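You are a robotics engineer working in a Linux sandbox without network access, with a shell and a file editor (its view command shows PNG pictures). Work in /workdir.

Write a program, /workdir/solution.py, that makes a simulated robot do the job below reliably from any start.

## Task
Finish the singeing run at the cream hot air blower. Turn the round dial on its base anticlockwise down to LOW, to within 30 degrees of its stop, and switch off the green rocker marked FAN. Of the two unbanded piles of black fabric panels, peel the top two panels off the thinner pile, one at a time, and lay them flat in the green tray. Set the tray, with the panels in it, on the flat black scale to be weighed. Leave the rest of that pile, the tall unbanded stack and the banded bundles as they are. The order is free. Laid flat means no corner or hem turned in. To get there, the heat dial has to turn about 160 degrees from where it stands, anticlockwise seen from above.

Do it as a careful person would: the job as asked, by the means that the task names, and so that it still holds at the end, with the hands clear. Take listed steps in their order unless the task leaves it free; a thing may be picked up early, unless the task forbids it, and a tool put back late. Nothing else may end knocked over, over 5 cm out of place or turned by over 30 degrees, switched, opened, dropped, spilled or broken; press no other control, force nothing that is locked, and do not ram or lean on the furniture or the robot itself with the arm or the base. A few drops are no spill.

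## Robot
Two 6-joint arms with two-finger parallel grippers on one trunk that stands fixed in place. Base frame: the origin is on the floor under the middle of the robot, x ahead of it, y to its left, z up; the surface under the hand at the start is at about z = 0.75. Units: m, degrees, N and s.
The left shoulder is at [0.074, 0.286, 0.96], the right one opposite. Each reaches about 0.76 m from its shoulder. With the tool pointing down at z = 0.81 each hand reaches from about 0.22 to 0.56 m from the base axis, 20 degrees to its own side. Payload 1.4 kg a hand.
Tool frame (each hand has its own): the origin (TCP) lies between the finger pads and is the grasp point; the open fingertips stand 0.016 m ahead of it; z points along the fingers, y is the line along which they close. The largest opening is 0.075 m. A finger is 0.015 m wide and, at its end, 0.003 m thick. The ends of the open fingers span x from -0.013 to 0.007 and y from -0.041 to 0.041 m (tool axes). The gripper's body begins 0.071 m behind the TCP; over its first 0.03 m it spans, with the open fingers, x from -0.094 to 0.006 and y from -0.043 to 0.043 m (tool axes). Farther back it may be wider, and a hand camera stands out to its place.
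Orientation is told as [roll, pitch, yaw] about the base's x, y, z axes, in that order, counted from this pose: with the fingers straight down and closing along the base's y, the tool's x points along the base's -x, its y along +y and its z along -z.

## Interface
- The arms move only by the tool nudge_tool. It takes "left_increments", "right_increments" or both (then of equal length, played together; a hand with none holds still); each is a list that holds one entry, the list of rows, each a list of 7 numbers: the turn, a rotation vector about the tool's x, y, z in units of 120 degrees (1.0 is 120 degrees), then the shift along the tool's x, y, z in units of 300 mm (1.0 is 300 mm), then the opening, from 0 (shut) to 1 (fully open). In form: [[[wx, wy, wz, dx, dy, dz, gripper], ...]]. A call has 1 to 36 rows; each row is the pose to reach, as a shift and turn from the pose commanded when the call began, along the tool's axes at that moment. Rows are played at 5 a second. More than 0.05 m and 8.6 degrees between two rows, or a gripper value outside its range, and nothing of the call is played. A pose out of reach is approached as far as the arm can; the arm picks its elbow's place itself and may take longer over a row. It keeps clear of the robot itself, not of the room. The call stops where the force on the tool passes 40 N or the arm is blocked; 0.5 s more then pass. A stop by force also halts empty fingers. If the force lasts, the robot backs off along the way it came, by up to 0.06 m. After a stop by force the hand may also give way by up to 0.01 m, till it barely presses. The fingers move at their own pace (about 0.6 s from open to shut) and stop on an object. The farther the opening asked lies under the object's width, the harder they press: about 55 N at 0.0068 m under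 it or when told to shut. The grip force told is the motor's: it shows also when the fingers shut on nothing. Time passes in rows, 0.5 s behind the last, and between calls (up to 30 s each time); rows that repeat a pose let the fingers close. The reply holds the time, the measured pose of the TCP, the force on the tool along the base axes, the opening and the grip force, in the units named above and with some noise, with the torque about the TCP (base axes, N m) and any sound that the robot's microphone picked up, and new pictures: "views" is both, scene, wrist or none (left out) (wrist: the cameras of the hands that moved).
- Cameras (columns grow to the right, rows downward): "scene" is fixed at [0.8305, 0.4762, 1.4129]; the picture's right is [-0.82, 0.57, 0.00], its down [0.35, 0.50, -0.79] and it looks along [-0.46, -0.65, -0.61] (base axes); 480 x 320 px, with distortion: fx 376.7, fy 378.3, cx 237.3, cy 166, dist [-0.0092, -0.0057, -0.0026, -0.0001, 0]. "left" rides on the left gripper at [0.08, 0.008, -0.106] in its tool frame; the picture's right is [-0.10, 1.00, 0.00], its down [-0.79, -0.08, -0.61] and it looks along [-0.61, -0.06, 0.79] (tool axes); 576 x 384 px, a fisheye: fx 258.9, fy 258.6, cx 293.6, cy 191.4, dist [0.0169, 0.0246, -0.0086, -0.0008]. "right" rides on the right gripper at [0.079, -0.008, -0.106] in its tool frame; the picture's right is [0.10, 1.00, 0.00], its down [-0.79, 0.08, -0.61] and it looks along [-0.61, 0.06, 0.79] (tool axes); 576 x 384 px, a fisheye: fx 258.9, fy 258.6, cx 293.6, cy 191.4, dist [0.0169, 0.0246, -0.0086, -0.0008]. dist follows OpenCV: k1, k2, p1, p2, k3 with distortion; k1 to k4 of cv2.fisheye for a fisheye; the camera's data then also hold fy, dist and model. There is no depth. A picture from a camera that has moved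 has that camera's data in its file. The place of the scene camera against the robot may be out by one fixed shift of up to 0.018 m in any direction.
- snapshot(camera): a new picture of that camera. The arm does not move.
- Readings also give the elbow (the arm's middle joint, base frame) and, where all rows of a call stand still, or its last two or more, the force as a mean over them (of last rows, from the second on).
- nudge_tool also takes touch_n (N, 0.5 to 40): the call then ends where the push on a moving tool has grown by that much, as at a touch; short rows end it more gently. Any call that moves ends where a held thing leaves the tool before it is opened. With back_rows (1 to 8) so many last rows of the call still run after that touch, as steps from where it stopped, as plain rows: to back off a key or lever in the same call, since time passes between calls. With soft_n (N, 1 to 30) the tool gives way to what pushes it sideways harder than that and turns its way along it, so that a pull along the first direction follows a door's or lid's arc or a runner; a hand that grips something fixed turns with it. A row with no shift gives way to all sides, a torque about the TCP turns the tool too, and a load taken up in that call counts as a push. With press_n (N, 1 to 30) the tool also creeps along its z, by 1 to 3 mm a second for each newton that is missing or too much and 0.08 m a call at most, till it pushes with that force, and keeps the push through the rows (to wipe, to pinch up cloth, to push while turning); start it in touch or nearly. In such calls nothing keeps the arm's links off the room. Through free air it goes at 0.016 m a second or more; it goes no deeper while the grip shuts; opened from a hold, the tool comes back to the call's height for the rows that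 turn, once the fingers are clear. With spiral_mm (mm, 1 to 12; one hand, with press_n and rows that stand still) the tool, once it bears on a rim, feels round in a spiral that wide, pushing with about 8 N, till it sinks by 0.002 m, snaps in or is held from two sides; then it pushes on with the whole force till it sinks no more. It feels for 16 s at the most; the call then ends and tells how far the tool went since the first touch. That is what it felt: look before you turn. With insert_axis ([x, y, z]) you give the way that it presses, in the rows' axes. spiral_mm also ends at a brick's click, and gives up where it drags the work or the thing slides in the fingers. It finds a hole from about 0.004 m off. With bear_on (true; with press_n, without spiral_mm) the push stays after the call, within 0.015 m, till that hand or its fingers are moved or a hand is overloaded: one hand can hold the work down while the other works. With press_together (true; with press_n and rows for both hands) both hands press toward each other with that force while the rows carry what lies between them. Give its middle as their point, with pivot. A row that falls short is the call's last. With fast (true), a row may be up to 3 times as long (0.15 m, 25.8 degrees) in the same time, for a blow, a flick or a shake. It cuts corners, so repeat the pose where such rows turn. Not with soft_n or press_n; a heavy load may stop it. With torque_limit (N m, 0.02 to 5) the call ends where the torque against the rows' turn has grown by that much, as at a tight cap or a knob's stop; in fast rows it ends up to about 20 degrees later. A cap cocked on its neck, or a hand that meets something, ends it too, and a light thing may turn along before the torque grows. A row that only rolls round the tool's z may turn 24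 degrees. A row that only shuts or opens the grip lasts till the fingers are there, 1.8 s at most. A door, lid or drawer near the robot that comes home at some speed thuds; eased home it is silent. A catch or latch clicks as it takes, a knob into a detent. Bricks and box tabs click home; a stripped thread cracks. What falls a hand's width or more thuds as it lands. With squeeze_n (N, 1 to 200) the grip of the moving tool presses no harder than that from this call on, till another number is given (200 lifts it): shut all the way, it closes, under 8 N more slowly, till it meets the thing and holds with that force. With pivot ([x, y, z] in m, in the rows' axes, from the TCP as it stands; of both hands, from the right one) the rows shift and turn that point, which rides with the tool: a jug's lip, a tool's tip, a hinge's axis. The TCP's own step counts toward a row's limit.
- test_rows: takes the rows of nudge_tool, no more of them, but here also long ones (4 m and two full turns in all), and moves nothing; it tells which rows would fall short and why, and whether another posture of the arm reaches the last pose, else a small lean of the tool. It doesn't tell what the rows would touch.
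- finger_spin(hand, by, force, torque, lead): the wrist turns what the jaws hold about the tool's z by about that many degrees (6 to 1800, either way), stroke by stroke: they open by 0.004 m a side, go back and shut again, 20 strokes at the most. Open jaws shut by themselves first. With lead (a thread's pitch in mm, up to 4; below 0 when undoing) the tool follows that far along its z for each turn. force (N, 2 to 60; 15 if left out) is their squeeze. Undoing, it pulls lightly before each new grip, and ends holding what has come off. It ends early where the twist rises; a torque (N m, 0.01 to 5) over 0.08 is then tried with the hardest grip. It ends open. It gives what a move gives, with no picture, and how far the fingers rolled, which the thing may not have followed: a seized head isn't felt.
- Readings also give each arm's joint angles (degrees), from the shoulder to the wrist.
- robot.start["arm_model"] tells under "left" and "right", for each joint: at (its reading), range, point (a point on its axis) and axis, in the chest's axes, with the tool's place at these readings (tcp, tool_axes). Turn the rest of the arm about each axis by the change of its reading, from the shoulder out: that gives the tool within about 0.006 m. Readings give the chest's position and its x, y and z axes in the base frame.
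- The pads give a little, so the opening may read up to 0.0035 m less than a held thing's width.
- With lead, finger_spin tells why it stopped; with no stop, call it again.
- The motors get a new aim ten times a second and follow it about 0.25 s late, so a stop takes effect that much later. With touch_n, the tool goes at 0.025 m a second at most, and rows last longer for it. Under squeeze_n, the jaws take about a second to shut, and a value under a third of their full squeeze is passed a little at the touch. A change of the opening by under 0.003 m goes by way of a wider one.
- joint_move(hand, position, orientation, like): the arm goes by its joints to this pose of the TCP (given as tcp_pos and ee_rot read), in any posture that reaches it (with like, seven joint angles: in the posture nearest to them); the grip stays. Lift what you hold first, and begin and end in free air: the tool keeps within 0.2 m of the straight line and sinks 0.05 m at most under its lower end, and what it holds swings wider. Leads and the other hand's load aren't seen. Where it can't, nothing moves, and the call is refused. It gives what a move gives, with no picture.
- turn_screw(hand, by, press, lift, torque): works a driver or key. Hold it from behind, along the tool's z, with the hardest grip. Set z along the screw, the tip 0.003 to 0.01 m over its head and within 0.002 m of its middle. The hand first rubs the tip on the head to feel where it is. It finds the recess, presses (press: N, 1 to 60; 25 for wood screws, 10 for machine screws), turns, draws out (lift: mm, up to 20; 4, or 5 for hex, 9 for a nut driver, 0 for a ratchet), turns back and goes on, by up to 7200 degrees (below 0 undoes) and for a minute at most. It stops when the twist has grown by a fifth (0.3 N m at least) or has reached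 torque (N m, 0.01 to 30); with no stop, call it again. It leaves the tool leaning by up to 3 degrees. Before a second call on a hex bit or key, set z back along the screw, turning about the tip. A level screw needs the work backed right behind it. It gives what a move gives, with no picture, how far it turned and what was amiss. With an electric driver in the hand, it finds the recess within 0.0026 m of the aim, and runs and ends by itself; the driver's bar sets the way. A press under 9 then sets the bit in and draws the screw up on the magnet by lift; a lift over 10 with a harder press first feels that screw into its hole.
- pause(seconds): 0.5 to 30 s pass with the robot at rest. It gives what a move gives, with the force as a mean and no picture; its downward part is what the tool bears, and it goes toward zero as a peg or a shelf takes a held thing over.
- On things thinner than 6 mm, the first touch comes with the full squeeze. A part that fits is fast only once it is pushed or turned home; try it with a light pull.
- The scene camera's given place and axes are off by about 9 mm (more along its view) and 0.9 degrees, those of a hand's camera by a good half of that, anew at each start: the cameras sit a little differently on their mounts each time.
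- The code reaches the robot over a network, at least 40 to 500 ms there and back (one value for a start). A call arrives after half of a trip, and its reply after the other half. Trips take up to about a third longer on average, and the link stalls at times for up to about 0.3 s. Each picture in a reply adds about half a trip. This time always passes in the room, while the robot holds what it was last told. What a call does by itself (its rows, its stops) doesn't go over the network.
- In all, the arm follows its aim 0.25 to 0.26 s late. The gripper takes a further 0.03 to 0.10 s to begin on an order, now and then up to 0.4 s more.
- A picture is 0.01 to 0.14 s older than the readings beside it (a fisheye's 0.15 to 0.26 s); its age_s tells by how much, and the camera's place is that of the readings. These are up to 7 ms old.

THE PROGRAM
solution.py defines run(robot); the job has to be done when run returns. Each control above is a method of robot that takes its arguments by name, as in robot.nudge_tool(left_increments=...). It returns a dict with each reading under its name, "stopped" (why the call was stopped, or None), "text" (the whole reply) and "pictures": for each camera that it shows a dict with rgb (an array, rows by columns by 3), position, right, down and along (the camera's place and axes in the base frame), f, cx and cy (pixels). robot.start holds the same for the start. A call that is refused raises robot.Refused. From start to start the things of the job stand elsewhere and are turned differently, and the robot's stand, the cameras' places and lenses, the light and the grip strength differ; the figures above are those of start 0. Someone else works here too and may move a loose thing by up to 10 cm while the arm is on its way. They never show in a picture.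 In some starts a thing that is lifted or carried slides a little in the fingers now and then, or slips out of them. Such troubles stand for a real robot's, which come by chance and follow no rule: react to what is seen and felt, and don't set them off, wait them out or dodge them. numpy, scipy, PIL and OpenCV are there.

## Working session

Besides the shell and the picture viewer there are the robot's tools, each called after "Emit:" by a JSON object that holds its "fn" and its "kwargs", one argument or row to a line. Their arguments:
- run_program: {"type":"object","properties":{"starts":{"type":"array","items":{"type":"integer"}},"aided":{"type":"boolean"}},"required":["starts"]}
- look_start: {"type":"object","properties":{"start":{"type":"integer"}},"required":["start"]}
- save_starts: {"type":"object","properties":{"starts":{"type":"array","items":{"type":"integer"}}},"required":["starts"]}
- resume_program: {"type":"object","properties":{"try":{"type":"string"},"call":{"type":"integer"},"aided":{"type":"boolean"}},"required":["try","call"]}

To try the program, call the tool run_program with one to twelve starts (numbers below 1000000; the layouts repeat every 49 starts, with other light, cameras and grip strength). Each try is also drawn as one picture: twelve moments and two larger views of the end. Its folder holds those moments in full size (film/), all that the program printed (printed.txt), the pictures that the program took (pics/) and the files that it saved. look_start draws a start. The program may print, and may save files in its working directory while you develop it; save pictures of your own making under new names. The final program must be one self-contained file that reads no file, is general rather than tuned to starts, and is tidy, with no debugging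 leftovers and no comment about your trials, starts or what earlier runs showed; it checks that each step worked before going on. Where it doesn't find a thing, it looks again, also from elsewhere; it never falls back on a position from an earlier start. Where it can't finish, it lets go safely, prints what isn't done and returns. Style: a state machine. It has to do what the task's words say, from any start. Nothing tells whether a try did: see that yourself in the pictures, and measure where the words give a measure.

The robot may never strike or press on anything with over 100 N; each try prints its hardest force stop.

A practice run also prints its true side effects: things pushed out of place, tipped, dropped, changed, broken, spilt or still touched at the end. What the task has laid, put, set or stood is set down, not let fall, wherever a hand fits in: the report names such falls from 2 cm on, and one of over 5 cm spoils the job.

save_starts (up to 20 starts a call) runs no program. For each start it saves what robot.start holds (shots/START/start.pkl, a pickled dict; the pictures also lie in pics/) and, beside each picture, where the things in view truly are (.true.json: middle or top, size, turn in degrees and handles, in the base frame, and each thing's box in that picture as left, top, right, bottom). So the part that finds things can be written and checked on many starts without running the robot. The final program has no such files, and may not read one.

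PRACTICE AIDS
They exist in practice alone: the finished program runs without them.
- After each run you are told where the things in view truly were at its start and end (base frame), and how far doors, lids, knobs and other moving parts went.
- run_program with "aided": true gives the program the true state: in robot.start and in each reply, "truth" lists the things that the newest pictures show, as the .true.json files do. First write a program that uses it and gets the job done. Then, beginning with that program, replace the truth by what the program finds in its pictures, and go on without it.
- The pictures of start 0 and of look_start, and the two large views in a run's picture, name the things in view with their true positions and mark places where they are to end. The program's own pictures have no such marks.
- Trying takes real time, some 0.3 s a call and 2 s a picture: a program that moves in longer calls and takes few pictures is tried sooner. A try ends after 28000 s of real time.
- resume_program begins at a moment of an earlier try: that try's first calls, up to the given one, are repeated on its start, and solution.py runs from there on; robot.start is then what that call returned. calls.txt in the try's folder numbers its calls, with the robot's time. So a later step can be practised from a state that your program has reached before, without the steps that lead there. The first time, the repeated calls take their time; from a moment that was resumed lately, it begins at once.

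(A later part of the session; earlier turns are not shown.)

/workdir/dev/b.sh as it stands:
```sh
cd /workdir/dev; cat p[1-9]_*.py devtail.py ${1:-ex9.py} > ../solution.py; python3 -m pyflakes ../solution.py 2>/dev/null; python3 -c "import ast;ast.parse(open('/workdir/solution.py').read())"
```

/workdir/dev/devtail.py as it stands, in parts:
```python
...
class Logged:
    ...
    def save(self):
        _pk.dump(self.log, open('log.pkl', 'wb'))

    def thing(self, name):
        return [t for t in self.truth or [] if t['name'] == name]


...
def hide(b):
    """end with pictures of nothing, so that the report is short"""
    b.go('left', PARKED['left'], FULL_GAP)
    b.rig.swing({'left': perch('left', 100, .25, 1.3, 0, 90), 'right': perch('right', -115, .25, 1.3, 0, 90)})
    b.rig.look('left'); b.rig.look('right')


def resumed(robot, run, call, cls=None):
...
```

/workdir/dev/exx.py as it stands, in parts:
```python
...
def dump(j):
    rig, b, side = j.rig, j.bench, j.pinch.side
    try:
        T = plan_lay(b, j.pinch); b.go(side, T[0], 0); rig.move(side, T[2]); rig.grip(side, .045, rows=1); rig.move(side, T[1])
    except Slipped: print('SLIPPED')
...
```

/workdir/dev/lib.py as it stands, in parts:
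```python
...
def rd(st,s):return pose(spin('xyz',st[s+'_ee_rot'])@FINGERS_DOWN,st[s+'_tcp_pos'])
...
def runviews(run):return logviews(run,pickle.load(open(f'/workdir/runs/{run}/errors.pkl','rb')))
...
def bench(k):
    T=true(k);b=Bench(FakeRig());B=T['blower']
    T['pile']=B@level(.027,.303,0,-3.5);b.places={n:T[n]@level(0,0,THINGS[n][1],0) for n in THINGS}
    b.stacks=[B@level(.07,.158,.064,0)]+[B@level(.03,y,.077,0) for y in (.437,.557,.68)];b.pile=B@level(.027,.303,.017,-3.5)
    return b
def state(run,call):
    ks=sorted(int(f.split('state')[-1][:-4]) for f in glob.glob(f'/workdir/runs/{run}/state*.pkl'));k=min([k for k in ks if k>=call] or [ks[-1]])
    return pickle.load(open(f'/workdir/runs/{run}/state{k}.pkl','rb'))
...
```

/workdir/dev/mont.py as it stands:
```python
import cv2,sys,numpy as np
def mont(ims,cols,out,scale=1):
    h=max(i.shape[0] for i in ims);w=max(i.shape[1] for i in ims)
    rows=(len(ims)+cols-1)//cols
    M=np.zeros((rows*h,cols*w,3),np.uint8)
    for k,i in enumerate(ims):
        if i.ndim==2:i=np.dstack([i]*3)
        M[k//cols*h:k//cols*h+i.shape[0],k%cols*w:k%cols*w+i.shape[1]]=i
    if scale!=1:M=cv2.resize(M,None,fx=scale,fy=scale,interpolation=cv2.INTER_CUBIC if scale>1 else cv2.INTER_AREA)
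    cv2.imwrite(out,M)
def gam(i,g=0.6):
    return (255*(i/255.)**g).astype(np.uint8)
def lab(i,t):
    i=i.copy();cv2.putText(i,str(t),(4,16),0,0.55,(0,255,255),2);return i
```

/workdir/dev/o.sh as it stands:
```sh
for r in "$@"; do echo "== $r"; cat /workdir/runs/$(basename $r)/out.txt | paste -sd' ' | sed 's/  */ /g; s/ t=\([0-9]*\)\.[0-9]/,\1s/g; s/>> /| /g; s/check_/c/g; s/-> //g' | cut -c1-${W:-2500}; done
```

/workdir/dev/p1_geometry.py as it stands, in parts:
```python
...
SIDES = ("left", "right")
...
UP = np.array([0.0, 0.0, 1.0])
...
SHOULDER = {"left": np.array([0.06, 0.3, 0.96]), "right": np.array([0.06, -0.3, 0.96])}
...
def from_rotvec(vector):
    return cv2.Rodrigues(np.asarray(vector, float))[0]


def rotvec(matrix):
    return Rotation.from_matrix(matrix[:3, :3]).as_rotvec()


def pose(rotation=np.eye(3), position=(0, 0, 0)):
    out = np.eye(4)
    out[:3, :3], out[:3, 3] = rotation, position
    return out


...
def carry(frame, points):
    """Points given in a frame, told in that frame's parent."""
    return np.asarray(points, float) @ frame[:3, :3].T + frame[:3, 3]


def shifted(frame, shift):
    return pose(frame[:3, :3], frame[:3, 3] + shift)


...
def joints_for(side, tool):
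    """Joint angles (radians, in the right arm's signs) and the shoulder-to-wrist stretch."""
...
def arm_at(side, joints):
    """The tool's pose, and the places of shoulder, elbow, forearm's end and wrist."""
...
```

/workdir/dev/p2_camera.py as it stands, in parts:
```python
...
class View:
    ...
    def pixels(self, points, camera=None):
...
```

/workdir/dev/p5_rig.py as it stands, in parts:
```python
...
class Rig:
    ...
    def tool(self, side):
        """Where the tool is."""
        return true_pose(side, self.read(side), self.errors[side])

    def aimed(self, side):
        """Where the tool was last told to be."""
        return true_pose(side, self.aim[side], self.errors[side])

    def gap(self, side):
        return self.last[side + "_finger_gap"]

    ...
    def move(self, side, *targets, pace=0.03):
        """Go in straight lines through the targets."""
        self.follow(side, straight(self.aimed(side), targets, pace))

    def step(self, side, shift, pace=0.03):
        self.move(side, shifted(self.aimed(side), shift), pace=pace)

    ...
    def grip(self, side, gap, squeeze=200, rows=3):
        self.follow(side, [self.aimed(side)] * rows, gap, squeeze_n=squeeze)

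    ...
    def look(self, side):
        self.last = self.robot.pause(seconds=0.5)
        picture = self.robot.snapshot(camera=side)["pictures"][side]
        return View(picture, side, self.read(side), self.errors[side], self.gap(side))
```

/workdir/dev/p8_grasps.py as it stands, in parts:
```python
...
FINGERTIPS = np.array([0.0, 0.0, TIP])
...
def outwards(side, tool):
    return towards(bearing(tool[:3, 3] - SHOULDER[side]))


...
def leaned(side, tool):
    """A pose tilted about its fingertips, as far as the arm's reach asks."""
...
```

View /workdir/runs/023_start27/film.png

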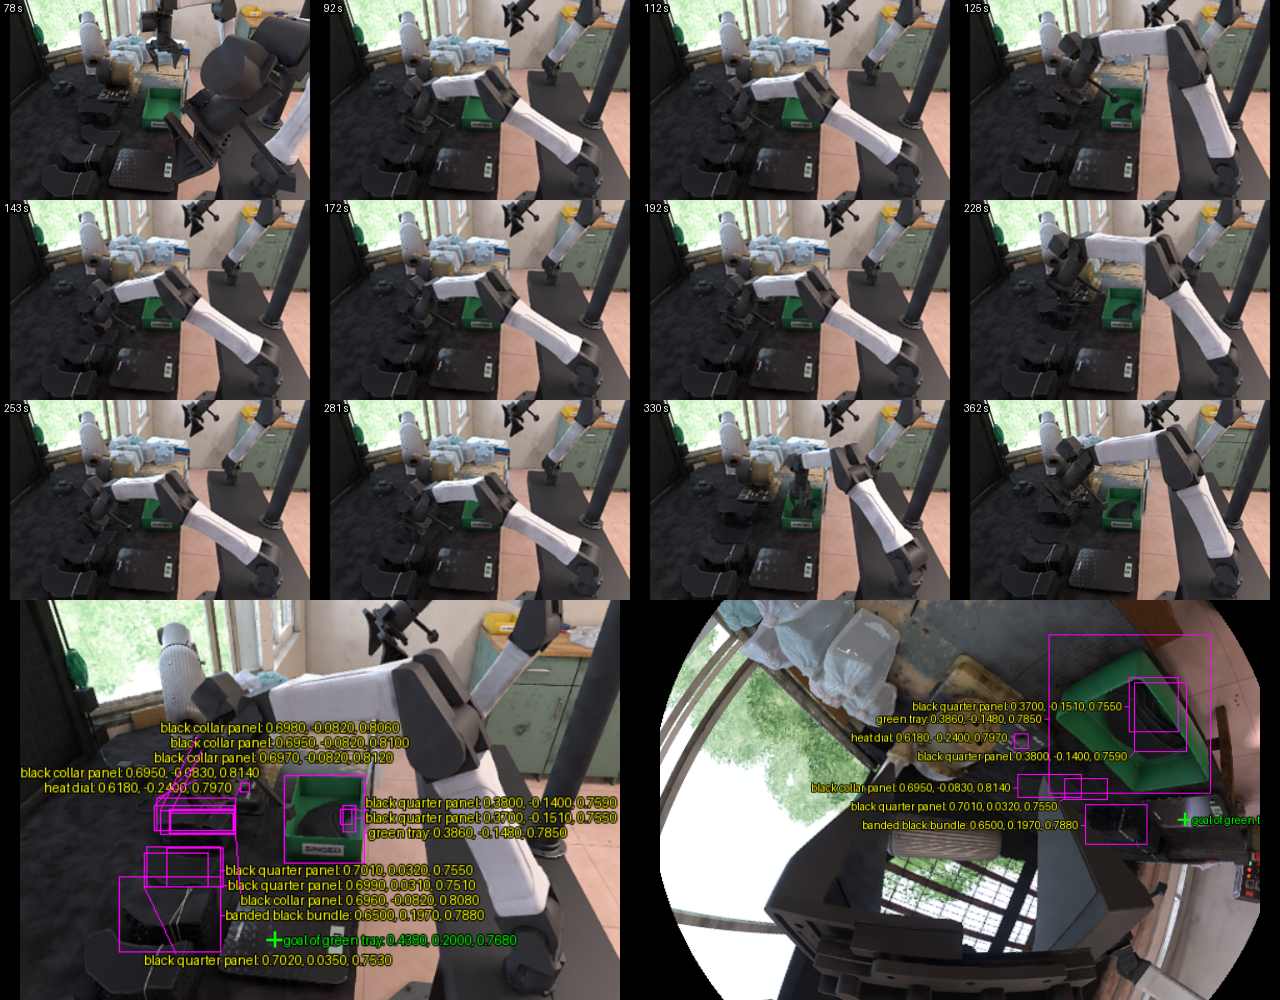

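```bash
cd /workdir/dev; for r in 006_start4 007_start4 008_start4 009_start4 012_start15 018_start9 018_start15 018_start30; do echo $r $(ls /workdir/runs/$r/pics/*.png | wc -l) $(ls /workdir/runs/$r); done | cut -c1-200; cat lib.py; head -c 1500 /workdir/runs/007_start4/printed.txt; python3 - <<'EOF'
import pickle
L=pickle.load(open('/workdir/runs/023_start27/log.pkl','rb'))
for t in L[55][2]['truth']:
    if t['name']=='black quarter panel' and t['top_z']>.77: print(t)
EOF
```

```text
006_start4 22 calls.txt errors.pkl film film.png log.pkl pics printed.txt solution.py
007_start4 9 calls.txt film film.png log.pkl pics printed.txt solution.py
008_start4 9 calls.txt film film.png pics printed.txt solution.py
009_start4 19 calls.txt film film.png log.pkl pics printed.txt solution.py
012_start15 26 calls.txt errors.pkl film film.png log.pkl out.txt pics printed.txt solution.py
018_start9 3 errors.pkl film film.png log.pkl marks.pkl out.txt pics printed.txt solution.py state0.pkl
018_start15 3 errors.pkl film film.png log.pkl marks.pkl out.txt pics printed.txt solution.py state0.pkl
018_start30 3 errors.pkl film film.png log.pkl marks.pkl out.txt pics printed.txt solution.py state0.pkl
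import glob,pickle,sys,time,os,json
for _f in sorted(glob.glob('/workdir/dev/p[0-9]_*.py')):exec(compile(open(_f).read(),_f,'exec'))
from mont import mont,gam,lab
np.set_printoptions(precision=3,suppress=True,linewidth=200)
def rd(st,s):return pose(spin('xyz',st[s+'_ee_rot'])@FINGERS_DOWN,st[s+'_tcp_pos'])
def oldviews(run,idx=None):
    L=[e for e in pickle.load(open(f'/workdir/runs/{run}/log.pkl','rb')) if e['cam']!='scene']
    if idx is not None:L=[L[i] for i in idx]
    C={s:np.zeros(15) for s in SIDES}
    V=[View(e['reply']['pictures'][e['cam']],e['cam'],rd(e['state'],e['cam']),C[e['cam']]) for e in L]
    for v,e in zip(V,L):v.truth=e['reply'].get('truth')
    return V,C
def calviews(run):
    V,C=oldviews(run);cams,c=pickle.load(open(f'/workdir/dev/cal_{run}.pkl','rb'))
    for v,T in zip(V,cams):v.camera=T
    return V,c
def mosaic(V,x0,x1,y0,y1,z,res,pw=4):
    xs=np.arange(x1,x0,-res);ys=np.arange(y1,y0,-res)
    G=np.stack(np.broadcast_arrays(xs[:,None],ys[None],z),-1);S=0;W=1e-9
    for v in V:
        uv=v.pixels(G).astype(np.float32);d=v.camera[:3,3]-G;L=np.linalg.norm(d,axis=-1)
        w=cv2.remap(v.clear,uv,None,cv2.INTER_NEAREST)*(d[...,2]/L**2)**pw
        S=S+w[...,None]*cv2.remap(v.rgb,uv,None,cv2.INTER_CUBIC);W=W+w
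    return np.clip(S/W[...,None],0,255).astype(np.uint8)[...,::-1].copy()
def logviews(run,errors=None):
    L=pickle.load(open(f'/workdir/runs/{run}/log.pkl','rb'));V=[];st=L[0][2]
    errors=errors or {s:np.zeros(15) for s in SIDES}
    for k,(n,kw,r) in enumerate(L):
        if 'left_tcp_pos' in r:st=r
        if n=='snapshot':
            c=kw['camera'];p=r['pictures'][c]
            v=View(p) if c=='scene' else View(p,c,rd(st,c),errors[c],st[c+'_finger_gap']);v.truth=r.get('truth');v.call=k;v.state=st;V.append(v)
    return V
SW=['006_start4','010_start1','010_start10','010_start13','012_start15']+[f'011_start{s}' for s in (30,25,40,6,18,28,31)]
def swept(run):
    f=f'/workdir/dev/cache/{run}.pkl';V=logviews(run)[:18]
    if not os.path.exists(f):
        E={s:np.zeros(15) for s in SIDES};n,X=calibrate(V,E),[];pickle.dump(([v.camera for v in V],E,n,X),open(f,'wb'))
    C,E,n,X=pickle.load(open(f,'rb'))
    for v,c in zip(V,C):v.camera=c
    return V,E,n,X
LAY=pickle.load(open('/workdir/dev/layouts.pkl','rb'))
def true(run):
    L=LAY[(int(run.split('start')[1]) if isinstance(run,str) else run)%49];B=level(*L['dial'],.75,L['yaw'])
    return dict(blower=B,tray=level(*L['tray'],.75,L['tyaw']),scale=B@level(-.198,.44,0,0),pile=B@level(-.055,.3035,0,-8.2))
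def diff(F,T,period=360):return np.r_[((F[:3,3]-T[:3,3])*1000),wrap(bearing(F[:3,0])-bearing(T[:3,0]),period)].round(1)
def wire(v,im,solids,k=1,col=(0,0,255)):
    for inv,h in solids:
        F=inverse(inv)
        if len(h)==2:
            a=np.linspace(0,2*np.pi,40);Ls=[np.c_[0*a+x,h[1]*np.cos(a),h[1]*np.sin(a)] for x in np.linspace(-h[0],h[0],2 if h[0]<.06 else 5)]
        else:
            C=np.array(list(itertools.product((-1,1),repeat=3)))*h;Ls=[np.linspace(p,q,15) for p,q in itertools.combinations(C,2) if (p!=q).sum()==1]
        for l in Ls:cv2.polylines(im,[np.int32(v.pixels(carry(F,l))*k)],False,col)
    return im
def pic(v,k=1,g=.6):return cv2.resize(gam(v.rgb[...,::-1],g),None,fx=k,fy=k,interpolation=cv2.INTER_CUBIC)
def runviews(run):return logviews(run,pickle.load(open(f'/workdir/runs/{run}/errors.pkl','rb')))
class FakeRig:
    errors={s:np.zeros(15) for s in SIDES}
def bench(k):
    T=true(k);b=Bench(FakeRig());B=T['blower']
    T['pile']=B@level(.027,.303,0,-3.5);b.places={n:T[n]@level(0,0,THINGS[n][1],0) for n in THINGS}
    b.stacks=[B@level(.07,.158,.064,0)]+[B@level(.03,y,.077,0) for y in (.437,.557,.68)];b.pile=B@level(.027,.303,.017,-3.5)
    return b
def state(run,call):
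    ks=sorted(int(f.split('state')[-1][:-4]) for f in glob.glob(f'/workdir/runs/{run}/state*.pkl'));k=min([k for k in ks if k>=call] or [ks[-1]])
    return pickle.load(open(f'/workdir/runs/{run}/state{k}.pkl','rb'))
def flat(v,F,hx,hy,step,g=.6):
    return gam(cv2.remap(v.rgb,v.pixels(ground(F,hx,hy,step)).astype(np.float32),None,cv2.INTER_CUBIC)[::-1,:,::-1].copy(),g)
def at(V,k):return min([v for v in V if v.call>=k],key=lambda v:v.call)
def tr(v,name):return [t for t in v.truth or [] if t['name']==name]
(array([-0.4725,  0.9906,  1.1654,  0.5796,  1.4648, -0.2413]), np.float64(0.4620033929357428))
 t=54.7 p=[0.5398 0.0628 0.7968] err=[ 1.2 -0.5  2.2] F=[-6.6, 4.0, 2.6] gap=0.0301 g=0.2  
 t=55.5 p=[0.5389 0.0625 0.7943] err=[ 1.4 -1.3  1.9] F=[0.0, -0.2, 2.6] gap=0.0301 g=0.1  
touch t=58.1 p=[0.5358 0.0635 0.7888] err=[0. 0. 0.] F=[-4.9, 2.8, -0.8] gap=0.0301 g=0.0 stopped in row 4 (left hand): the force on the tool changed by as much as was asked; the commanded pose now lies on the row's line, as far along as the tool got 
press t=59.7 p=[0.5397 0.0629 0.7823] err=[0. 0. 0.] F=[-9.5, 4.8, 1.0] gap=0.0301 g=0.1  
      [0.599, 0.052, 0.767] top 0.767 open 1.0 cz [0.767, 0.767, 0.767, 0.767]
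      [0.602, 0.051, 0.765] top 0.765 open 1.0 cz [0.765, 0.765, 0.765, 0.765]
      [0.602, 0.05, 0.764] top 0.764 open 1.0 cz [0.763, 0.763, 0.764, 0.764]
shut t=67.4 p=[0.5487 0.0594 0.7791] err=[0. 0. 0.] F=[-7.5, 3.6, 6.3] gap=0.0005 g=0.0  
      [0.604, 0.051, 0.767] top 0.769 open 1.0 cz [0.768, 0.769, 0.767, 0.767]
      [0.603, 0.051, 0.765] top 0.766 open 1.0 cz [0.766, 0.766, 0.765, 0.765]
      [0.602, 0.049, 0.763] top 0.765 open 1.0 cz [0.764, 0.765, 0.764, 0.763]
lift t=70.8 p=[0.5387 0.0636 0.7873] err=[  0.1   0.2 -27.4] F=[1.6, -1.4, -0.6] gap=0.0004 g=0.1  
      [0.603, 0.051, 0.767] top 0.768 open 1.0 cz [0.767, 0.768, 0.767, 0.767]
      [0.603, 0.051, 0.765] top 0.766 open 1.0 cz [0.765, 0.766, 0.765, 0.765]
      [0.602, 0.049, 0.763] top 0.764 open 1.0 cz [0.764{'name': 'black quarter panel', 'centre': [0.656, 0.059, 0.775], 'corners': [[0.741, 0.034, 0.765], [0.704, 0.09, 0.778], [0.576, 0.086, 0.769], [0.588, 0.011, 0.762]], 'top_z': 0.792, 'own_corners': [[0.576, 0.086, 0.769], [0.588, 0.011, 0.762], [0.741, 0.034, 0.765], [0.704, 0.09, 0.778]], 'lies_open': 0.96}
{'name': 'black quarter panel', 'centre': [0.654, 0.052, 0.769], 'corners': [[0.707, 0.08, 0.769], [0.579, 0.089, 0.763], [0.571, 0.01, 0.762], [0.739, 0.02, 0.763]], 'top_z': 0.786, 'own_corners': [[0.579, 0.089, 0.763], [0.571, 0.01, 0.762], [0.739, 0.02, 0.763], [0.707, 0.08, 0.769]], 'lies_open': 1.0}
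```

```bash
cd /workdir/dev; sed -n '104,110p' /workdir/runs/023_start27/calls.txt | cut -c1-150
cat > ex13.py <<'EOF'
def replay(j, run, upto):
    for n, kw, rep in _pk.load(open(f'/workdir/runs/{run}/log.pkl', 'rb'))[1:upto + 1]:
        for s in SIDES:
            if s + '_increments' in kw:
                w = np.array(kw[s + '_increments'][0][-1]); j.rig.aim[s] = j.rig.aim[s] @ pose(from_rotvec(np.radians(w[:3] * 120)), w[3:6] * .3); j.rig.opening[s] = w[6] * .075
def st(j, s, tag, snap=False):
    r, rig = j.rig.robot, j.rig
    if snap: rig.look(s)
    P = sorted([t for t in r.thing('black quarter panel') if np.linalg.norm((t['centre'] - j.bench.places['pile'][:3, 3])[:2]) < .1], key=lambda t: -t['top_z'])[:3]
    print(f"{tag} z{carry(rig.tool(s), FINGERTIPS)[2]*1000-750:.0f} g{rig.gap(s)*1000:.1f}", [(round(t['centre'][2]*1000-750), round(t['top_z']*1000-750)) for t in P], '|')
EOF
(cat ex13.py; cat <<'EOF'
def run(robot):
    r, j = resumed(robot, '016_start27', 52); replay(j, '023_start27', 53); rig = j.rig; s = 'left'
    try:
        st(j, s, 'held', 1)
        rig.step(s, .012 * UP, .008); st(j, s, 'up', 1)
        for g in (15, 18, 21, 24, 27, 30):
            try:
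                rig.grip(s, g / 1000, squeeze=25, rows=2); st(j, s, f'open{g}', 1)
                rig.grip(s, 0, squeeze=25, rows=2); st(j, s, 'shut')
            except Stuck as e: print(e)
            if rig.gap(s) < .0042: break
        st(j, s, 'end', 1)
        rig.grip(s, .05); rig.move(s, leaned(s, shifted(rig.aimed(s), .05 * UP)))
        hide(j.bench)
    finally: r.save()
EOF
) > exx.py; bash b.sh exx.py
```

```text
104 171.7 s nudge_tool
105 172.5 s nudge_tool
106 173.7 s nudge_tool
107 174.8 s nudge_tool
108 178.1 s nudge_tool
109 181.6 s nudge_tool
110 183.4 s nudge_tool
```

Emit:
{"fn": "resume_program", "kwargs": {
  "try": "023_start27",
  "call": 105,
  "aided": true
}}

```text
start 27: the program ran to its end; ended at 206 s after 27 calls; force stops 0; side effects: none; picture: runs/024_start27/film.png
truly, at the start (base frame, m): heat dial middle [0.618, -0.24, 0.797], turned to 60.0 degrees (shut -110.0, open 110.0); black quarter panel middle [0.649, 0.052, 0.767], its own corners [[0.569, 0.105, 0.767], [0.557, 0.022, 0.767], [0.728, 0.001, 0.767], [0.709, 0.066, 0.767]], 100% lying open; done tray top [0.386, -0.148, 0.754], turned -88.0 degrees; black quarter panel middle [0.652, 0.051, 0.765], its own corners [[0.568, 0.096, 0.765], [0.564, 0.012, 0.765], [0.737, 0.008, 0.765], [0.711, 0.071, 0.765]], 100% lying open; green tray middle [0.386, -0.148, 0.785], turned -88.0 degrees; kitchen scale pan top [0.438, 0.2, 0.768], turned -90.0 degrees; fan switch middle [0.712, -0.216, 0.788], turned to 12.0 degrees (shut -12.0, open 12.0); kitchen scale tare button middle [0.334, 0.145, 0.769], slid to -0.0 (shut 0.0, open 0.002); kitchen scale middle [0.42, 0.2, 0.759], turned -90.0 degrees
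truly, at the end (base frame, m): heat dial middle [0.618, -0.24, 0.797], turned to 60.0 degrees (shut -110.0, open 110.0); black quarter panel middle [0.376, -0.146, 0.755], its own corners [[0.402, -0.055, 0.755], [0.319, -0.068, 0.755], [0.352, -0.237, 0.755], [0.408, -0.199, 0.755]], 100% lying open; done tray top [0.386, -0.148, 0.754], turned -88.0 degrees; black quarter panel middle [0.655, 0.054, 0.766], its own corners [[0.566, 0.087, 0.765], [0.573, 0.003, 0.765], [0.744, 0.023, 0.765], [0.71, 0.082, 0.765]], 100% lying open; green tray middle [0.386, -0.148, 0.785], turned -88.0 degrees; kitchen scale pan top [0.438, 0.2, 0.768], turned -90.0 degrees; fan switch middle [0.712, -0.216, 0.788], turned to 12.0 degrees (shut -12.0, open 12.0)
truly, parts that move: heat dial turns from -110 (shut) to 110 (open) degrees: 60 at the start, 60 to 60 on the way, 60 at the end; fan switch turns from -12 (shut) to 12 (open) degrees: 12 at the start, 12 to 12 on the way, 12 at the end; kitchen scale tare button slides from 0 (shut) to 2 (open) mm: -0 at the start, -0 to -0 on the way, -0 at the end
```

```bash
cd /workdir/dev; bash o.sh /workdir/runs/024*; cat > tips.py <<'EOF'
from lib import *
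ims=[]
for a in sys.argv[2:]:
    run,_,ks=a.partition(':');V=runviews(run)[:-2]
    for v in V:
        if ks and str(v.call) not in ks.split(','):continue
        c=v.pixels(carry(v.read,FINGERTIPS),v.given).astype(int)
        im=v.rgb[c[1]-70:c[1]+50,c[0]-80:c[0]+80,::-1].astype(float);im=np.uint8(255*np.clip(im/np.percentile(im,97),0,1)**.8)
        ims.append(lab(cv2.resize(im,None,fx=2,fy=2,interpolation=cv2.INTER_CUBIC),f"{v.call} g{v.state[v.side+'_finger_gap']*1000:.1f}"))
mont(ims,int(sys.argv[1]),'/workdir/view/a.png',1)
EOF
python3 tips.py 4 024_start27
```

```text
== /workdir/runs/024_start27
held z26 g12.4 [(24, 40), (18, 34), (12, 12)] | up z33 g12.4 [(29, 47), (22, 41), (12, 12)] | open15 z36 g14.7 [(30, 50), (14, 16), (12, 12)] | shut z36 g12.8 [(29, 50), (14, 16), (12, 12)] | open18 z31 g20.8 [(26, 42), (14, 16), (12, 12)] | shut z32 g12.7 [(27, 45), (14, 16), (12, 12)] | open21 z35 g21.3 [(16, 18), (14, 16), (12, 12)] | shut z35 g0.0 [(16, 18), (14, 16), (12, 12)] | end z35 g0.0 [(16, 18), (14, 16), (12, 12)] |
```

View /workdir/view/a.png

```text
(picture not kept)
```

```bash
cd /workdir/dev; ls /workdir/runs | tail -4; grep -n "def _gather" -A20 p9_job.py | head -30; python3 calls.py 023_start27 l 110 142 p | cut -c1-150
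```

```text
021_start30
022_start27
023_start27
024_start27
134:    def _gather(self, touch):
135-        """Press the open fingertips on the panel, shut them and lift them a little. Returns whether they hold."""
136-        rig, side = self.rig, self.pinch.side
137-        span = min(self.pinch.gap, np.sqrt(self.drive / PINCH_FORCE))
138-        rig.grip(side, span, rows=1)
139-        rig.move(side, touch, shifted(touch, pressing(self.pinch, min(20, self.drive / span ** 2))), pace=0.008)
140-        note = f"w{span * 1000:.0f} F{rig.last[side + '_force'][2]:.0f}"  # DEBUG
141-        rig.grip(side, 0, squeeze=25, rows=2)
142-        note += f" g{rig.gap(side) * 1000:.0f}"  # DEBUG
143-        with contextlib.suppress(Slipped):
144-            rig.move(side, touch, shifted(touch, 0.012 * UP), pace=0.012)
145-        rig.move(side, shifted(touch, 0.012 * UP), pace=0.012)
146-        if rig.gap(side) > 0.007:
147-            rig.grip(side, 0)
148-            rig.grip(side, 0, squeeze=25)
149-        print(f"[{note}>{rig.gap(side) * 1000:.1f}]")  # DEBUG
150-        return rig.holds(side)
151-
152-    def _release(self):
153-        """Lower a pinch to where it was made, open it and draw back."""
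154-        side, tool, gap, _ = self.pinch
110 276s n7 [639.3  60.8 804.4] l38 s-1.3 [-7  3  0] g57.1/0 [ 380 -140  759]^763 [ 370 -151  755]^758  
111 277s n3 [644.2  58.8 778. ] l35 s-0.4 [-11   5   0] g57.1/0 [ 380 -140  759]^763 [ 370 -151  755]^758  
112 278s n1 [639.9  61.  761.7] l34 s-0.2 [ 9 -4 -1] g57.1/0 [ 380 -140  759]^763 [ 370 -151  755]^758  
113 279s n1 [637.2  62.4 760.6] l34 s0.1 [-4  2  0] g57.1/0 [ 380 -140  759]^763 [ 370 -151  755]^758  
114 280s n1 [641.3  61.5 777.8] l34 s-0.1 [-2  0 -1] g57.1/0 [ 380 -140  759]^763 [ 370 -151  755]^758  
115 281s n1 [642.3  61.1 777.5] l34 s-0.2 [-6  2  2] g57.1/0 [ 380 -140  759]^763 [ 370 -151  755]^758  
116 281s n1 [638.   63.6 762.6] l34 s0.1 [ 4 -3  1] g57.1/0 [ 380 -140  759]^763 [ 370 -151  755]^758  
117 282s n1 [645.2  60.  779.1] l35 s-0.5 [-9  4  1] g57.1/0 [ 380 -140  759]^763 [ 370 -151  755]^758  
118 283s n1 [639.3  61.7 761.7] l34 s-0.2 [10 -5 -1] g57.1/0 [ 380 -140  759]^763 [ 370 -151  755]^758  
119 289s n1 [638.5  62.2 760.4] l34 s-0.2 [ 4 -2  0] g39.1/0 [ 380 -140  759]^763 [ 370 -151  755]^758  
120 290s n6 [646.6  59.9 757.2] l38 s-1.5 [ 5 -4  7] g39.1/0 [ 380 -140  759]^763 [672  45 758]^759  
121 293s n2 [647.6  61.8 756.8] l39 s-1.2 [-3  1  6] g0.0/18 [ 380 -140  759]^763 [672  45 758]^759  
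122 295s n5 [639.5  65.1 764.7] l34 s0.3 [-7  4  0] g0.0/18 [ 380 -140  759]^763 [ 370 -151  755]^758  
123 295s n1 [639.6  65.1 764.6] l34 s0.3 [-8  3  0] g0.0/18 [ 380 -140  759]^763 [ 370 -151  755]^758  
124 296s n1 [641.3  63.1 768.2] l35 s-0.1 [ 3 -1  1] g41.2/0 [ 380 -140  759]^763 [ 370 -151  755]^758  
125 298s n6 [646.8  61.1 757.1] l38 s-1.0 [ 6 -3  7] g41.2/0 [ 380 -140  759]^763 [676  44 758]^759  
126 301s n2 [648.5  62.3 757.1] l39 s-1.1 [-4  3  5] g0.0/40 [ 380 -140  759]^763 [677  44 758]^759  
127 302s n5 [638.8  65.1 760.6] l34 s0.3 [-5  3  1] g0.0/40 [ 380 -140  759]^763 [ 370 -151  755]^758  
128 303s n1 [638.8  65.1 760.7] l34 s0.3 [-5  3  0] g0.0/40 [ 380 -140  759]^763 [ 370 -151  755]^758  
129 304s n1 [639.2  65.2 760. ] l34 s0.2 [ 3 -2 -1] g44.5/0 [ 380 -140  759]^763 [ 370 -151  755]^758  
130 306s n6 [646.3  61.2 757. ] l38 s-1.2 [ 6 -3  6] g44.5/0 [ 380 -140  759]^763 [682  39 758]^760  
131 309s n2 [648.4  61.  757.1] l39 s-1.3 [-4  1  5] g0.0/40 [ 380 -140  759]^763 [683  39 758]^760  
132 311s n5 [639.3  65.3 765. ] l34 s0.2 [-1  0 -2] g0.0/41 [ 380 -140  759]^763 [ 370 -151  755]^758  
133 312s n1 [639.2  64.6 765. ] l34 s0.1 [-6  2  0] g0.0/40 [ 380 -140  759]^763 [ 370 -151  755]^758  
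134 313s n1 [639.6  65.  765.4] l34 s0.1 [-5  2  1] g47.1/0 [ 380 -140  759]^763 [ 370 -151  755]^758  
135 314s n6 [647.8  60.1 756.7] l38 s-1.5 [ 6 -4  6] g47.1/0 [ 380 -140  759]^763 [687  37 758]^759  
136 318s n2 [651.2  60.9 757.4] l40 s-1.5 [-1  2  5] g3.1/26 [687  46 760]^772 [ 380 -140  759]^763  
137 320s n5 [641.2  63.8 767.4] l35 s-0.1 [-8  4  0] g3.1/26 [677  50 764]^783 [ 380 -140  759]^763  
138 320s n1 [641.2  63.8 767.5] l35 s-0.1 [-6  3  0] g3.1/26 [677  50 764]^783 [ 380 -140  759]^763  
139 324s n14 [585.9  84.9 935.9] l35 s-0.3 [ 0  0 -2] g3.1/26 [615  75 913]^948 [ 380 -140  759]^763  
140 327s n12 [ 398.8 -154.   942.7] l34 s6.3 [  9 -10   2] g2.7/26 [ 398 -179  908]^949 [ 378 -149  764]^770  
141 329s n6 [ 398.8 -122.5  803.9] l21 s0.5 [ 3 -5  0] g2.7/26 [ 393 -152  783]^822 [ 378 -149  764]^770  
```

```bash
cd /workdir/dev; cat > t28.py <<'EOF'
from lib import *
out=[]
for run,s0 in [('023_start27',('016_start27',52)),('022_start27',('016_start27',52)),('016_start27',None),('016_start32',None),('019_start15',None),('019_start9',None),('019_start30',None)]:
    L=pickle.load(open(f'/workdir/runs/{run}/log.pkl','rb'))
    aim=dict(state(*s0)[5]) if s0 else {s:rd(L[0][2],s) for s in SIDES};prev=L[0][2];hist={s:None for s in SIDES}
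    for k,(n,kw,r) in enumerate(L[1:],1):
        if 'left_tcp_pos' not in r:continue
        if n=='joint_move':aim[kw['hand']]=rd(prev,kw['hand'])
        for s in SIDES:
            if s+'_increments' in kw:
                rows=kw[s+'_increments'][0];w=np.array(rows[-1]);a0=aim[s];aim[s]=a0@pose(from_rotvec(np.radians(w[:3]*120)),w[3:6]*.3)
                q=lambda T:np.degrees(joints_for(s,T)[0])
                last=(np.array(rows[-1])-(np.array(rows[-2]) if len(rows)>1 else 0))[3:6]*300
                out.append(dict(run=run,k=k,s=s,n=len(rows),last=np.linalg.norm(last),a0=a0,a1=aim[s],t0=rd(prev,s),t1=rd(r,s),qa0=q(a0),qa1=q(aim[s]),q0=q(rd(prev,s)),q1=q(rd(r,s)),F=r[s+'_force'],gap=r[s+'_finger_gap']))
        prev=r
pickle.dump(out,open('cache/steps.pkl','wb'))
for o in out:
    if o['run']=='023_start27' and (110<=o['k']<=119 or 25<=o['k']<=34):
        print(o['k'],o['n'],f"aim z {o['a1'][2,3]*1000:.1f} tool {o['t1'][2,3]*1000:.1f}",'dqaim',(o['qa1']-o['qa0'])[:4].round(2),'dq',(o['q1']-o['q0'])[:4].round(2),'err',(o['q1']-o['qa1'])[:4].round(2),'elbow',o['q1'][2].round())
EOF
python3 t28.py
```

```text
25 7 aim z 825.2 tool 832.1 dqaim [ -0.58  33.04 -22.66 -11.29] dq [ -0.82  31.23 -21.98 -10.9 ] err [ 0.09 -0.8  -0.02  0.71] elbow 51.0
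26 3 aim z 797.5 tool 804.2 dqaim [  0.05   8.12 -11.21   7.1 ] dq [  0.11   8.15 -10.82   5.76] err [ 0.15 -0.77  0.36 -0.63] elbow 40.0
27 1 aim z 790.9 tool 787.4 dqaim [-0.12 -0.95  3.41 -2.43] dq [-0.11  0.25  2.99 -2.3 ] err [ 0.16  0.44 -0.05 -0.5 ] elbow 43.0
28 1 aim z 801.0 tool 798.5 dqaim [-0.01  0.4  -3.11  2.71] dq [ 0.02 -0.25 -2.08  2.4 ] err [ 0.19 -0.21  0.98 -0.82] elbow 41.0
29 1 aim z 800.0 tool 801.9 dqaim [-0.01  0.77 -1.3   0.53] dq [-0.05  0.03 -0.68  0.22] err [ 0.15 -0.95  1.6  -1.13] elbow 40.0
30 1 aim z 795.6 tool 801.6 dqaim [ 0.03 -0.09  1.17 -1.09] dq [ 0.04  0.08  0.01 -0.32] err [ 0.17 -0.79  0.43 -0.36] elbow 40.0
31 1 aim z 791.5 tool 792.5 dqaim [-0.01 -0.54  2.   -1.46] dq [-0.09  0.02  1.82 -1.25] err [ 0.09 -0.22  0.25 -0.15] elbow 42.0
32 1 aim z 796.6 tool 800.3 dqaim [ 0.08  0.46 -2.06  1.58] dq [ 0.07  0.05 -1.7   1.18] err [ 0.08 -0.64  0.61 -0.55] elbow 40.0
33 1 aim z 793.8 tool 792.0 dqaim [ 0.01 -0.42  1.46 -1.05] dq [-0.03  0.04  1.52 -0.75] err [ 0.04 -0.18  0.67 -0.25] elbow 42.0
34 1 aim z 793.8 tool 791.8 dqaim [ 0.  0. -0.  0.] dq [-0.04 -0.03  0.11 -0.04] err [-0.   -0.22  0.78 -0.3 ] elbow 42.0
110 7 aim z 818.2 tool 824.6 dqaim [  0.25  31.6  -20.84 -12.72] dq [  0.27  29.82 -20.04 -12.74] err [-0.11 -1.04  0.64  0.19] elbow 51.0
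111 3 aim z 790.6 tool 798.6 dqaim [  0.05   8.29 -11.8    7.53] dq [  0.11   9.32 -13.92   7.98] err [-0.05 -0.01 -1.48  0.64] elbow 37.0
112 1 aim z 782.6 tool 782.2 dqaim [ 0.11 -1.34  4.51 -3.18] dq [ 0.01 -0.35  4.27 -3.47] err [-0.15  0.97 -1.71  0.35] elbow 41.0
113 1 aim z 791.0 tool 781.1 dqaim [ 0.09 -0.4  -1.13  1.51] dq [ 0.02  0.01 -0.07  0.84] err [-0.22  1.38 -0.65 -0.32] elbow 41.0
114 1 aim z 800.5 tool 798.4 dqaim [ 0.07  1.13 -4.42  3.27] dq [ 0.09 -0.28 -3.18  2.89] err [-0.2  -0.03  0.6  -0.7 ] elbow 38.0
115 1 aim z 792.7 tool 798.1 dqaim [-0.02  0.27  1.23 -1.5 ] dq [-0.    0.18 -0.2  -0.19] err [-0.18 -0.13 -0.84  0.61] elbow 37.0
116 1 aim z 785.2 tool 783.1 dqaim [-0.03 -0.18  2.07 -1.89] dq [ 0.05  0.08  2.97 -2.28] err [-0.11  0.13  0.06  0.22] elbow 40.0
117 1 aim z 792.7 tool 799.7 dqaim [-0.07  1.17 -4.04  2.89] dq [-0.04  0.08 -3.38  1.86] err [-0.07 -0.95  0.73 -0.81] elbow 37.0
118 1 aim z 783.6 tool 782.2 dqaim [-0.04 -1.55  5.17 -3.61] dq [-0.08 -0.28  4.25 -3.19] err [-0.11  0.31 -0.19 -0.4 ] elbow 41.0
119 1 aim z 783.6 tool 780.9 dqaim [ 0.  0. -0.  0.] dq [-0.   -0.47  1.28 -0.91] err [-0.11 -0.16  1.1  -1.3 ] elbow 43.0
```

```bash
cd /workdir/dev; cat > t29.py <<'EOF'
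from lib import *
for run,s0 in [('023_start27',('016_start27',52)),('016_start32',None),('019_start15',None),('019_start9',None),('019_start30',None)]:
    L=pickle.load(open(f'/workdir/runs/{run}/log.pkl','rb'));D={s:[] for s in SIDES}
    aim=dict(state(*s0)[5]) if s0 else {s:rd(L[0][2],s) for s in SIDES};prev=L[0][2]
    for k,(n,kw,r) in enumerate(L[1:],1):
        if 'left_tcp_pos' not in r:continue
        if r.get('stopped'):break
        for s in SIDES:
            if s+'_increments' in kw:
                w=np.array(kw[s+'_increments'][0][-1]);aim[s]=aim[s]@pose(from_rotvec(np.radians(w[:3]*120)),w[3:6]*.3)
                q=joints_for(s,rd(r,s))[0];T=arm_at(s,q)[0]
                J=np.array([np.r_[(P[:3,3]-T[:3,3]),rotvec(P[:3,:3]@T[:3,:3].T)]*1e6 for P in (arm_at(s,q+d)[0] for d in 1e-6*np.eye(6))])
                D[s].append(np.r_[J@np.r_[r[s+'_force'],r[s+'_ft_torque']],q-joints_for(s,aim[s])[0],carry(T,FINGERTIPS)[2]])
    for s in SIDES:
        A=np.array(D[s])
        if len(A)<40:continue
        fit=[np.polyfit(A[:,i],A[:,6+i],1) for i in range(6)];free=A[:,12]>.82
        print(run,s,len(A),'K',np.array([1/f[0] for f in fit]).round(),'off',np.degrees([f[1] for f in fit]).round(2),'corr',np.array([np.corrcoef(A[:,i],A[:,6+i])[0,1] for i in range(6)]).round(2),'\n   free err 10/50/90',*np.degrees(np.percentile(A[free,6:12],[10,50,90],axis=0)).round(1))
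EOF
python3 t29.py
```

```text
023_start27 left 152 K [  553.   195.   200. -2423.   101.   118.] off [-0.07 -0.52  0.11 -0.41 -0.2   0.01] corr [ 0.26  0.62  0.58 -0.04  0.24  0.24] 
   free err 10/50/90 [-0.3 -0.4 -0.3 -0.8 -0.4 -0.6] [ 0.   0.7  0.5 -0.1  0.1  0.2] [0.3 1.  1.3 0.3 0.3 0.4]
016_start32 left 58 K [  590.   236.   234. -4414.  1404.    69.] off [-0.07 -0.44  0.1  -0.28 -0.26 -0.06] corr [ 0.16  0.48  0.52 -0.02  0.02  0.42] 
   free err 10/50/90 [-0.6 -0.7 -0.7 -0.7 -0.5 -0.5] [-0.1  0.1  0.2 -0.1 -0.2  0.1] [0.2 0.8 1.1 0.7 0.2 0.3]
016_start32 right 116 K [  492. -4826.   195.   480.  -135.    61.] off [ 0.   -0.32  0.01 -0.03  0.01  0.05] corr [ 0.33 -0.02  0.75  0.22 -0.21  0.5 ] 
   free err 10/50/90 [-0.3 -0.8 -0.6 -0.3 -0.5 -0.4] [-0.1 -0.1  0.3 -0.  -0.   0.1] [0.3 0.6 1.  1.2 0.5 0.5]
019_start15 right 116 K [ 156.  204.  158. -324. -244.   42.] off [ 0.   -0.13 -0.14  0.08 -0.05  0.07] corr [ 0.61  0.44  0.8  -0.22 -0.1   0.56] 
   free err 10/50/90 [-0.3 -0.6 -0.4 -0.6 -0.6 -0.4] [-0.   0.1  0.2 -0.2 -0.   0.1] [0.3 0.9 0.8 0.5 0.4 0.4]
019_start9 left 63 K [ 1272.   135.   215. -1424.    27.  1594.] off [-0.1  -0.21  0.13  0.22 -0.05 -0.12] corr [ 0.09  0.68  0.6  -0.04  0.62  0.02] 
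   free err 10/50/90 [-0.3 -0.5 -0.5 -0.4 -0.4 -0.5] [-0.1  0.2  0.1  0.3  0.1 -0.2] [0.2 1.3 0.9 1.  1.  0.2]
019_start30 left 241 K [103. 121. 115.  82.  31.  11.] off [ 0.05 -0.19  0.04 -0.13  0.02  0.03] corr [0.72 0.75 0.86 0.29 0.53 0.94] 
   free err 10/50/90 [-0.4 -1.3 -0.8 -1.1 -0.5 -0.6] [-0.1 -0.6  0.5 -0.3 -0.1 -0.2] [0.3 0.6 1.4 0.2 0.3 0.4]
```

```bash
cd /workdir/dev; cat > t30.py <<'EOF'
from lib import *
O=pickle.load(open('cache/steps.pkl','rb'));R={}
for a,b,c in zip(O,O[1:],O[2:]):
    if b['gap']>.025 and c['gap']<.015 and np.abs(c['qa1']-c['qa0']).max()<.01 and b['F'][2]>3 and b['n']>2 and b['a1'][2,3]<b['a0'][2,3]-.02:
        s=b['s'];out=outwards(s,b['t0']);tip=lambda T:carry(T,FINGERTIPS)*1000
        R.setdefault(b['run'],[]).append([np.degrees(np.arcsin(b['a1'][:3,2]@out)),(b['t0'][:3,3]-SHOULDER[s])@out*1000,(tip(b['a1'])-tip(b['t1']))[2],(tip(b['a1'])-tip(b['a0']))@out,(tip(b['t1'])-tip(b['t0']))@out,(tip(c['t1'])-tip(b['t1']))@out,b['F'][2],np.array(b['F'])@out,*(b['q1']-b['qa1'])[1:4],*(c['q1']-c['qa1'])[1:4]])
print('lean r aimz aim_rad tip_rad_press tip_rad_close Fz Frad dq234 dq234closed')
for k,v in R.items():print(k,len(v),np.mean(v,0).round(1))
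EOF
python3 t30.py
```

```text
lean r aimz aim_rad tip_rad_press tip_rad_close Fz Frad dq234 dq234closed
023_start27 16 [ 32.5 615.5 -31.   -9.9   4.9   3.1   6.8   5.9  -2.   -1.6   0.   -2.1  -0.9  -1.5]
022_start27 9 [ 30.2 604.  -26.8  -9.5   1.9   3.2   6.8   3.3  -1.7  -1.7   0.7  -1.8  -1.1  -0.7]
016_start27 4 [ 31.4 609.6 -26.9  -7.2   3.3   4.8   6.2   6.4  -1.8  -1.4   0.3  -2.   -1.1  -1.2]
016_start32 2 [ 32.6 611.9 -34.  -11.9   5.1   5.1   7.1   4.6  -2.2  -1.6  -0.1  -2.3  -0.9  -2.3]
019_start15 2 [  9.6 467.8 -20.8  -5.    2.3  -0.1   7.9   6.5  -1.5  -2.3   2.7  -2.2  -0.9   1.3]
019_start9 2 [ 18.6 554.5 -25.1  -7.    0.8   5.8   7.9   5.2  -2.   -1.4   1.4  -2.3  -0.7  -0.7]
019_start30 16 [  7.2 379.  -19.1  -3.5   0.8   0.8  11.2   2.5  -2.1  -1.6   2.8  -2.5  -1.1   2. ]
```

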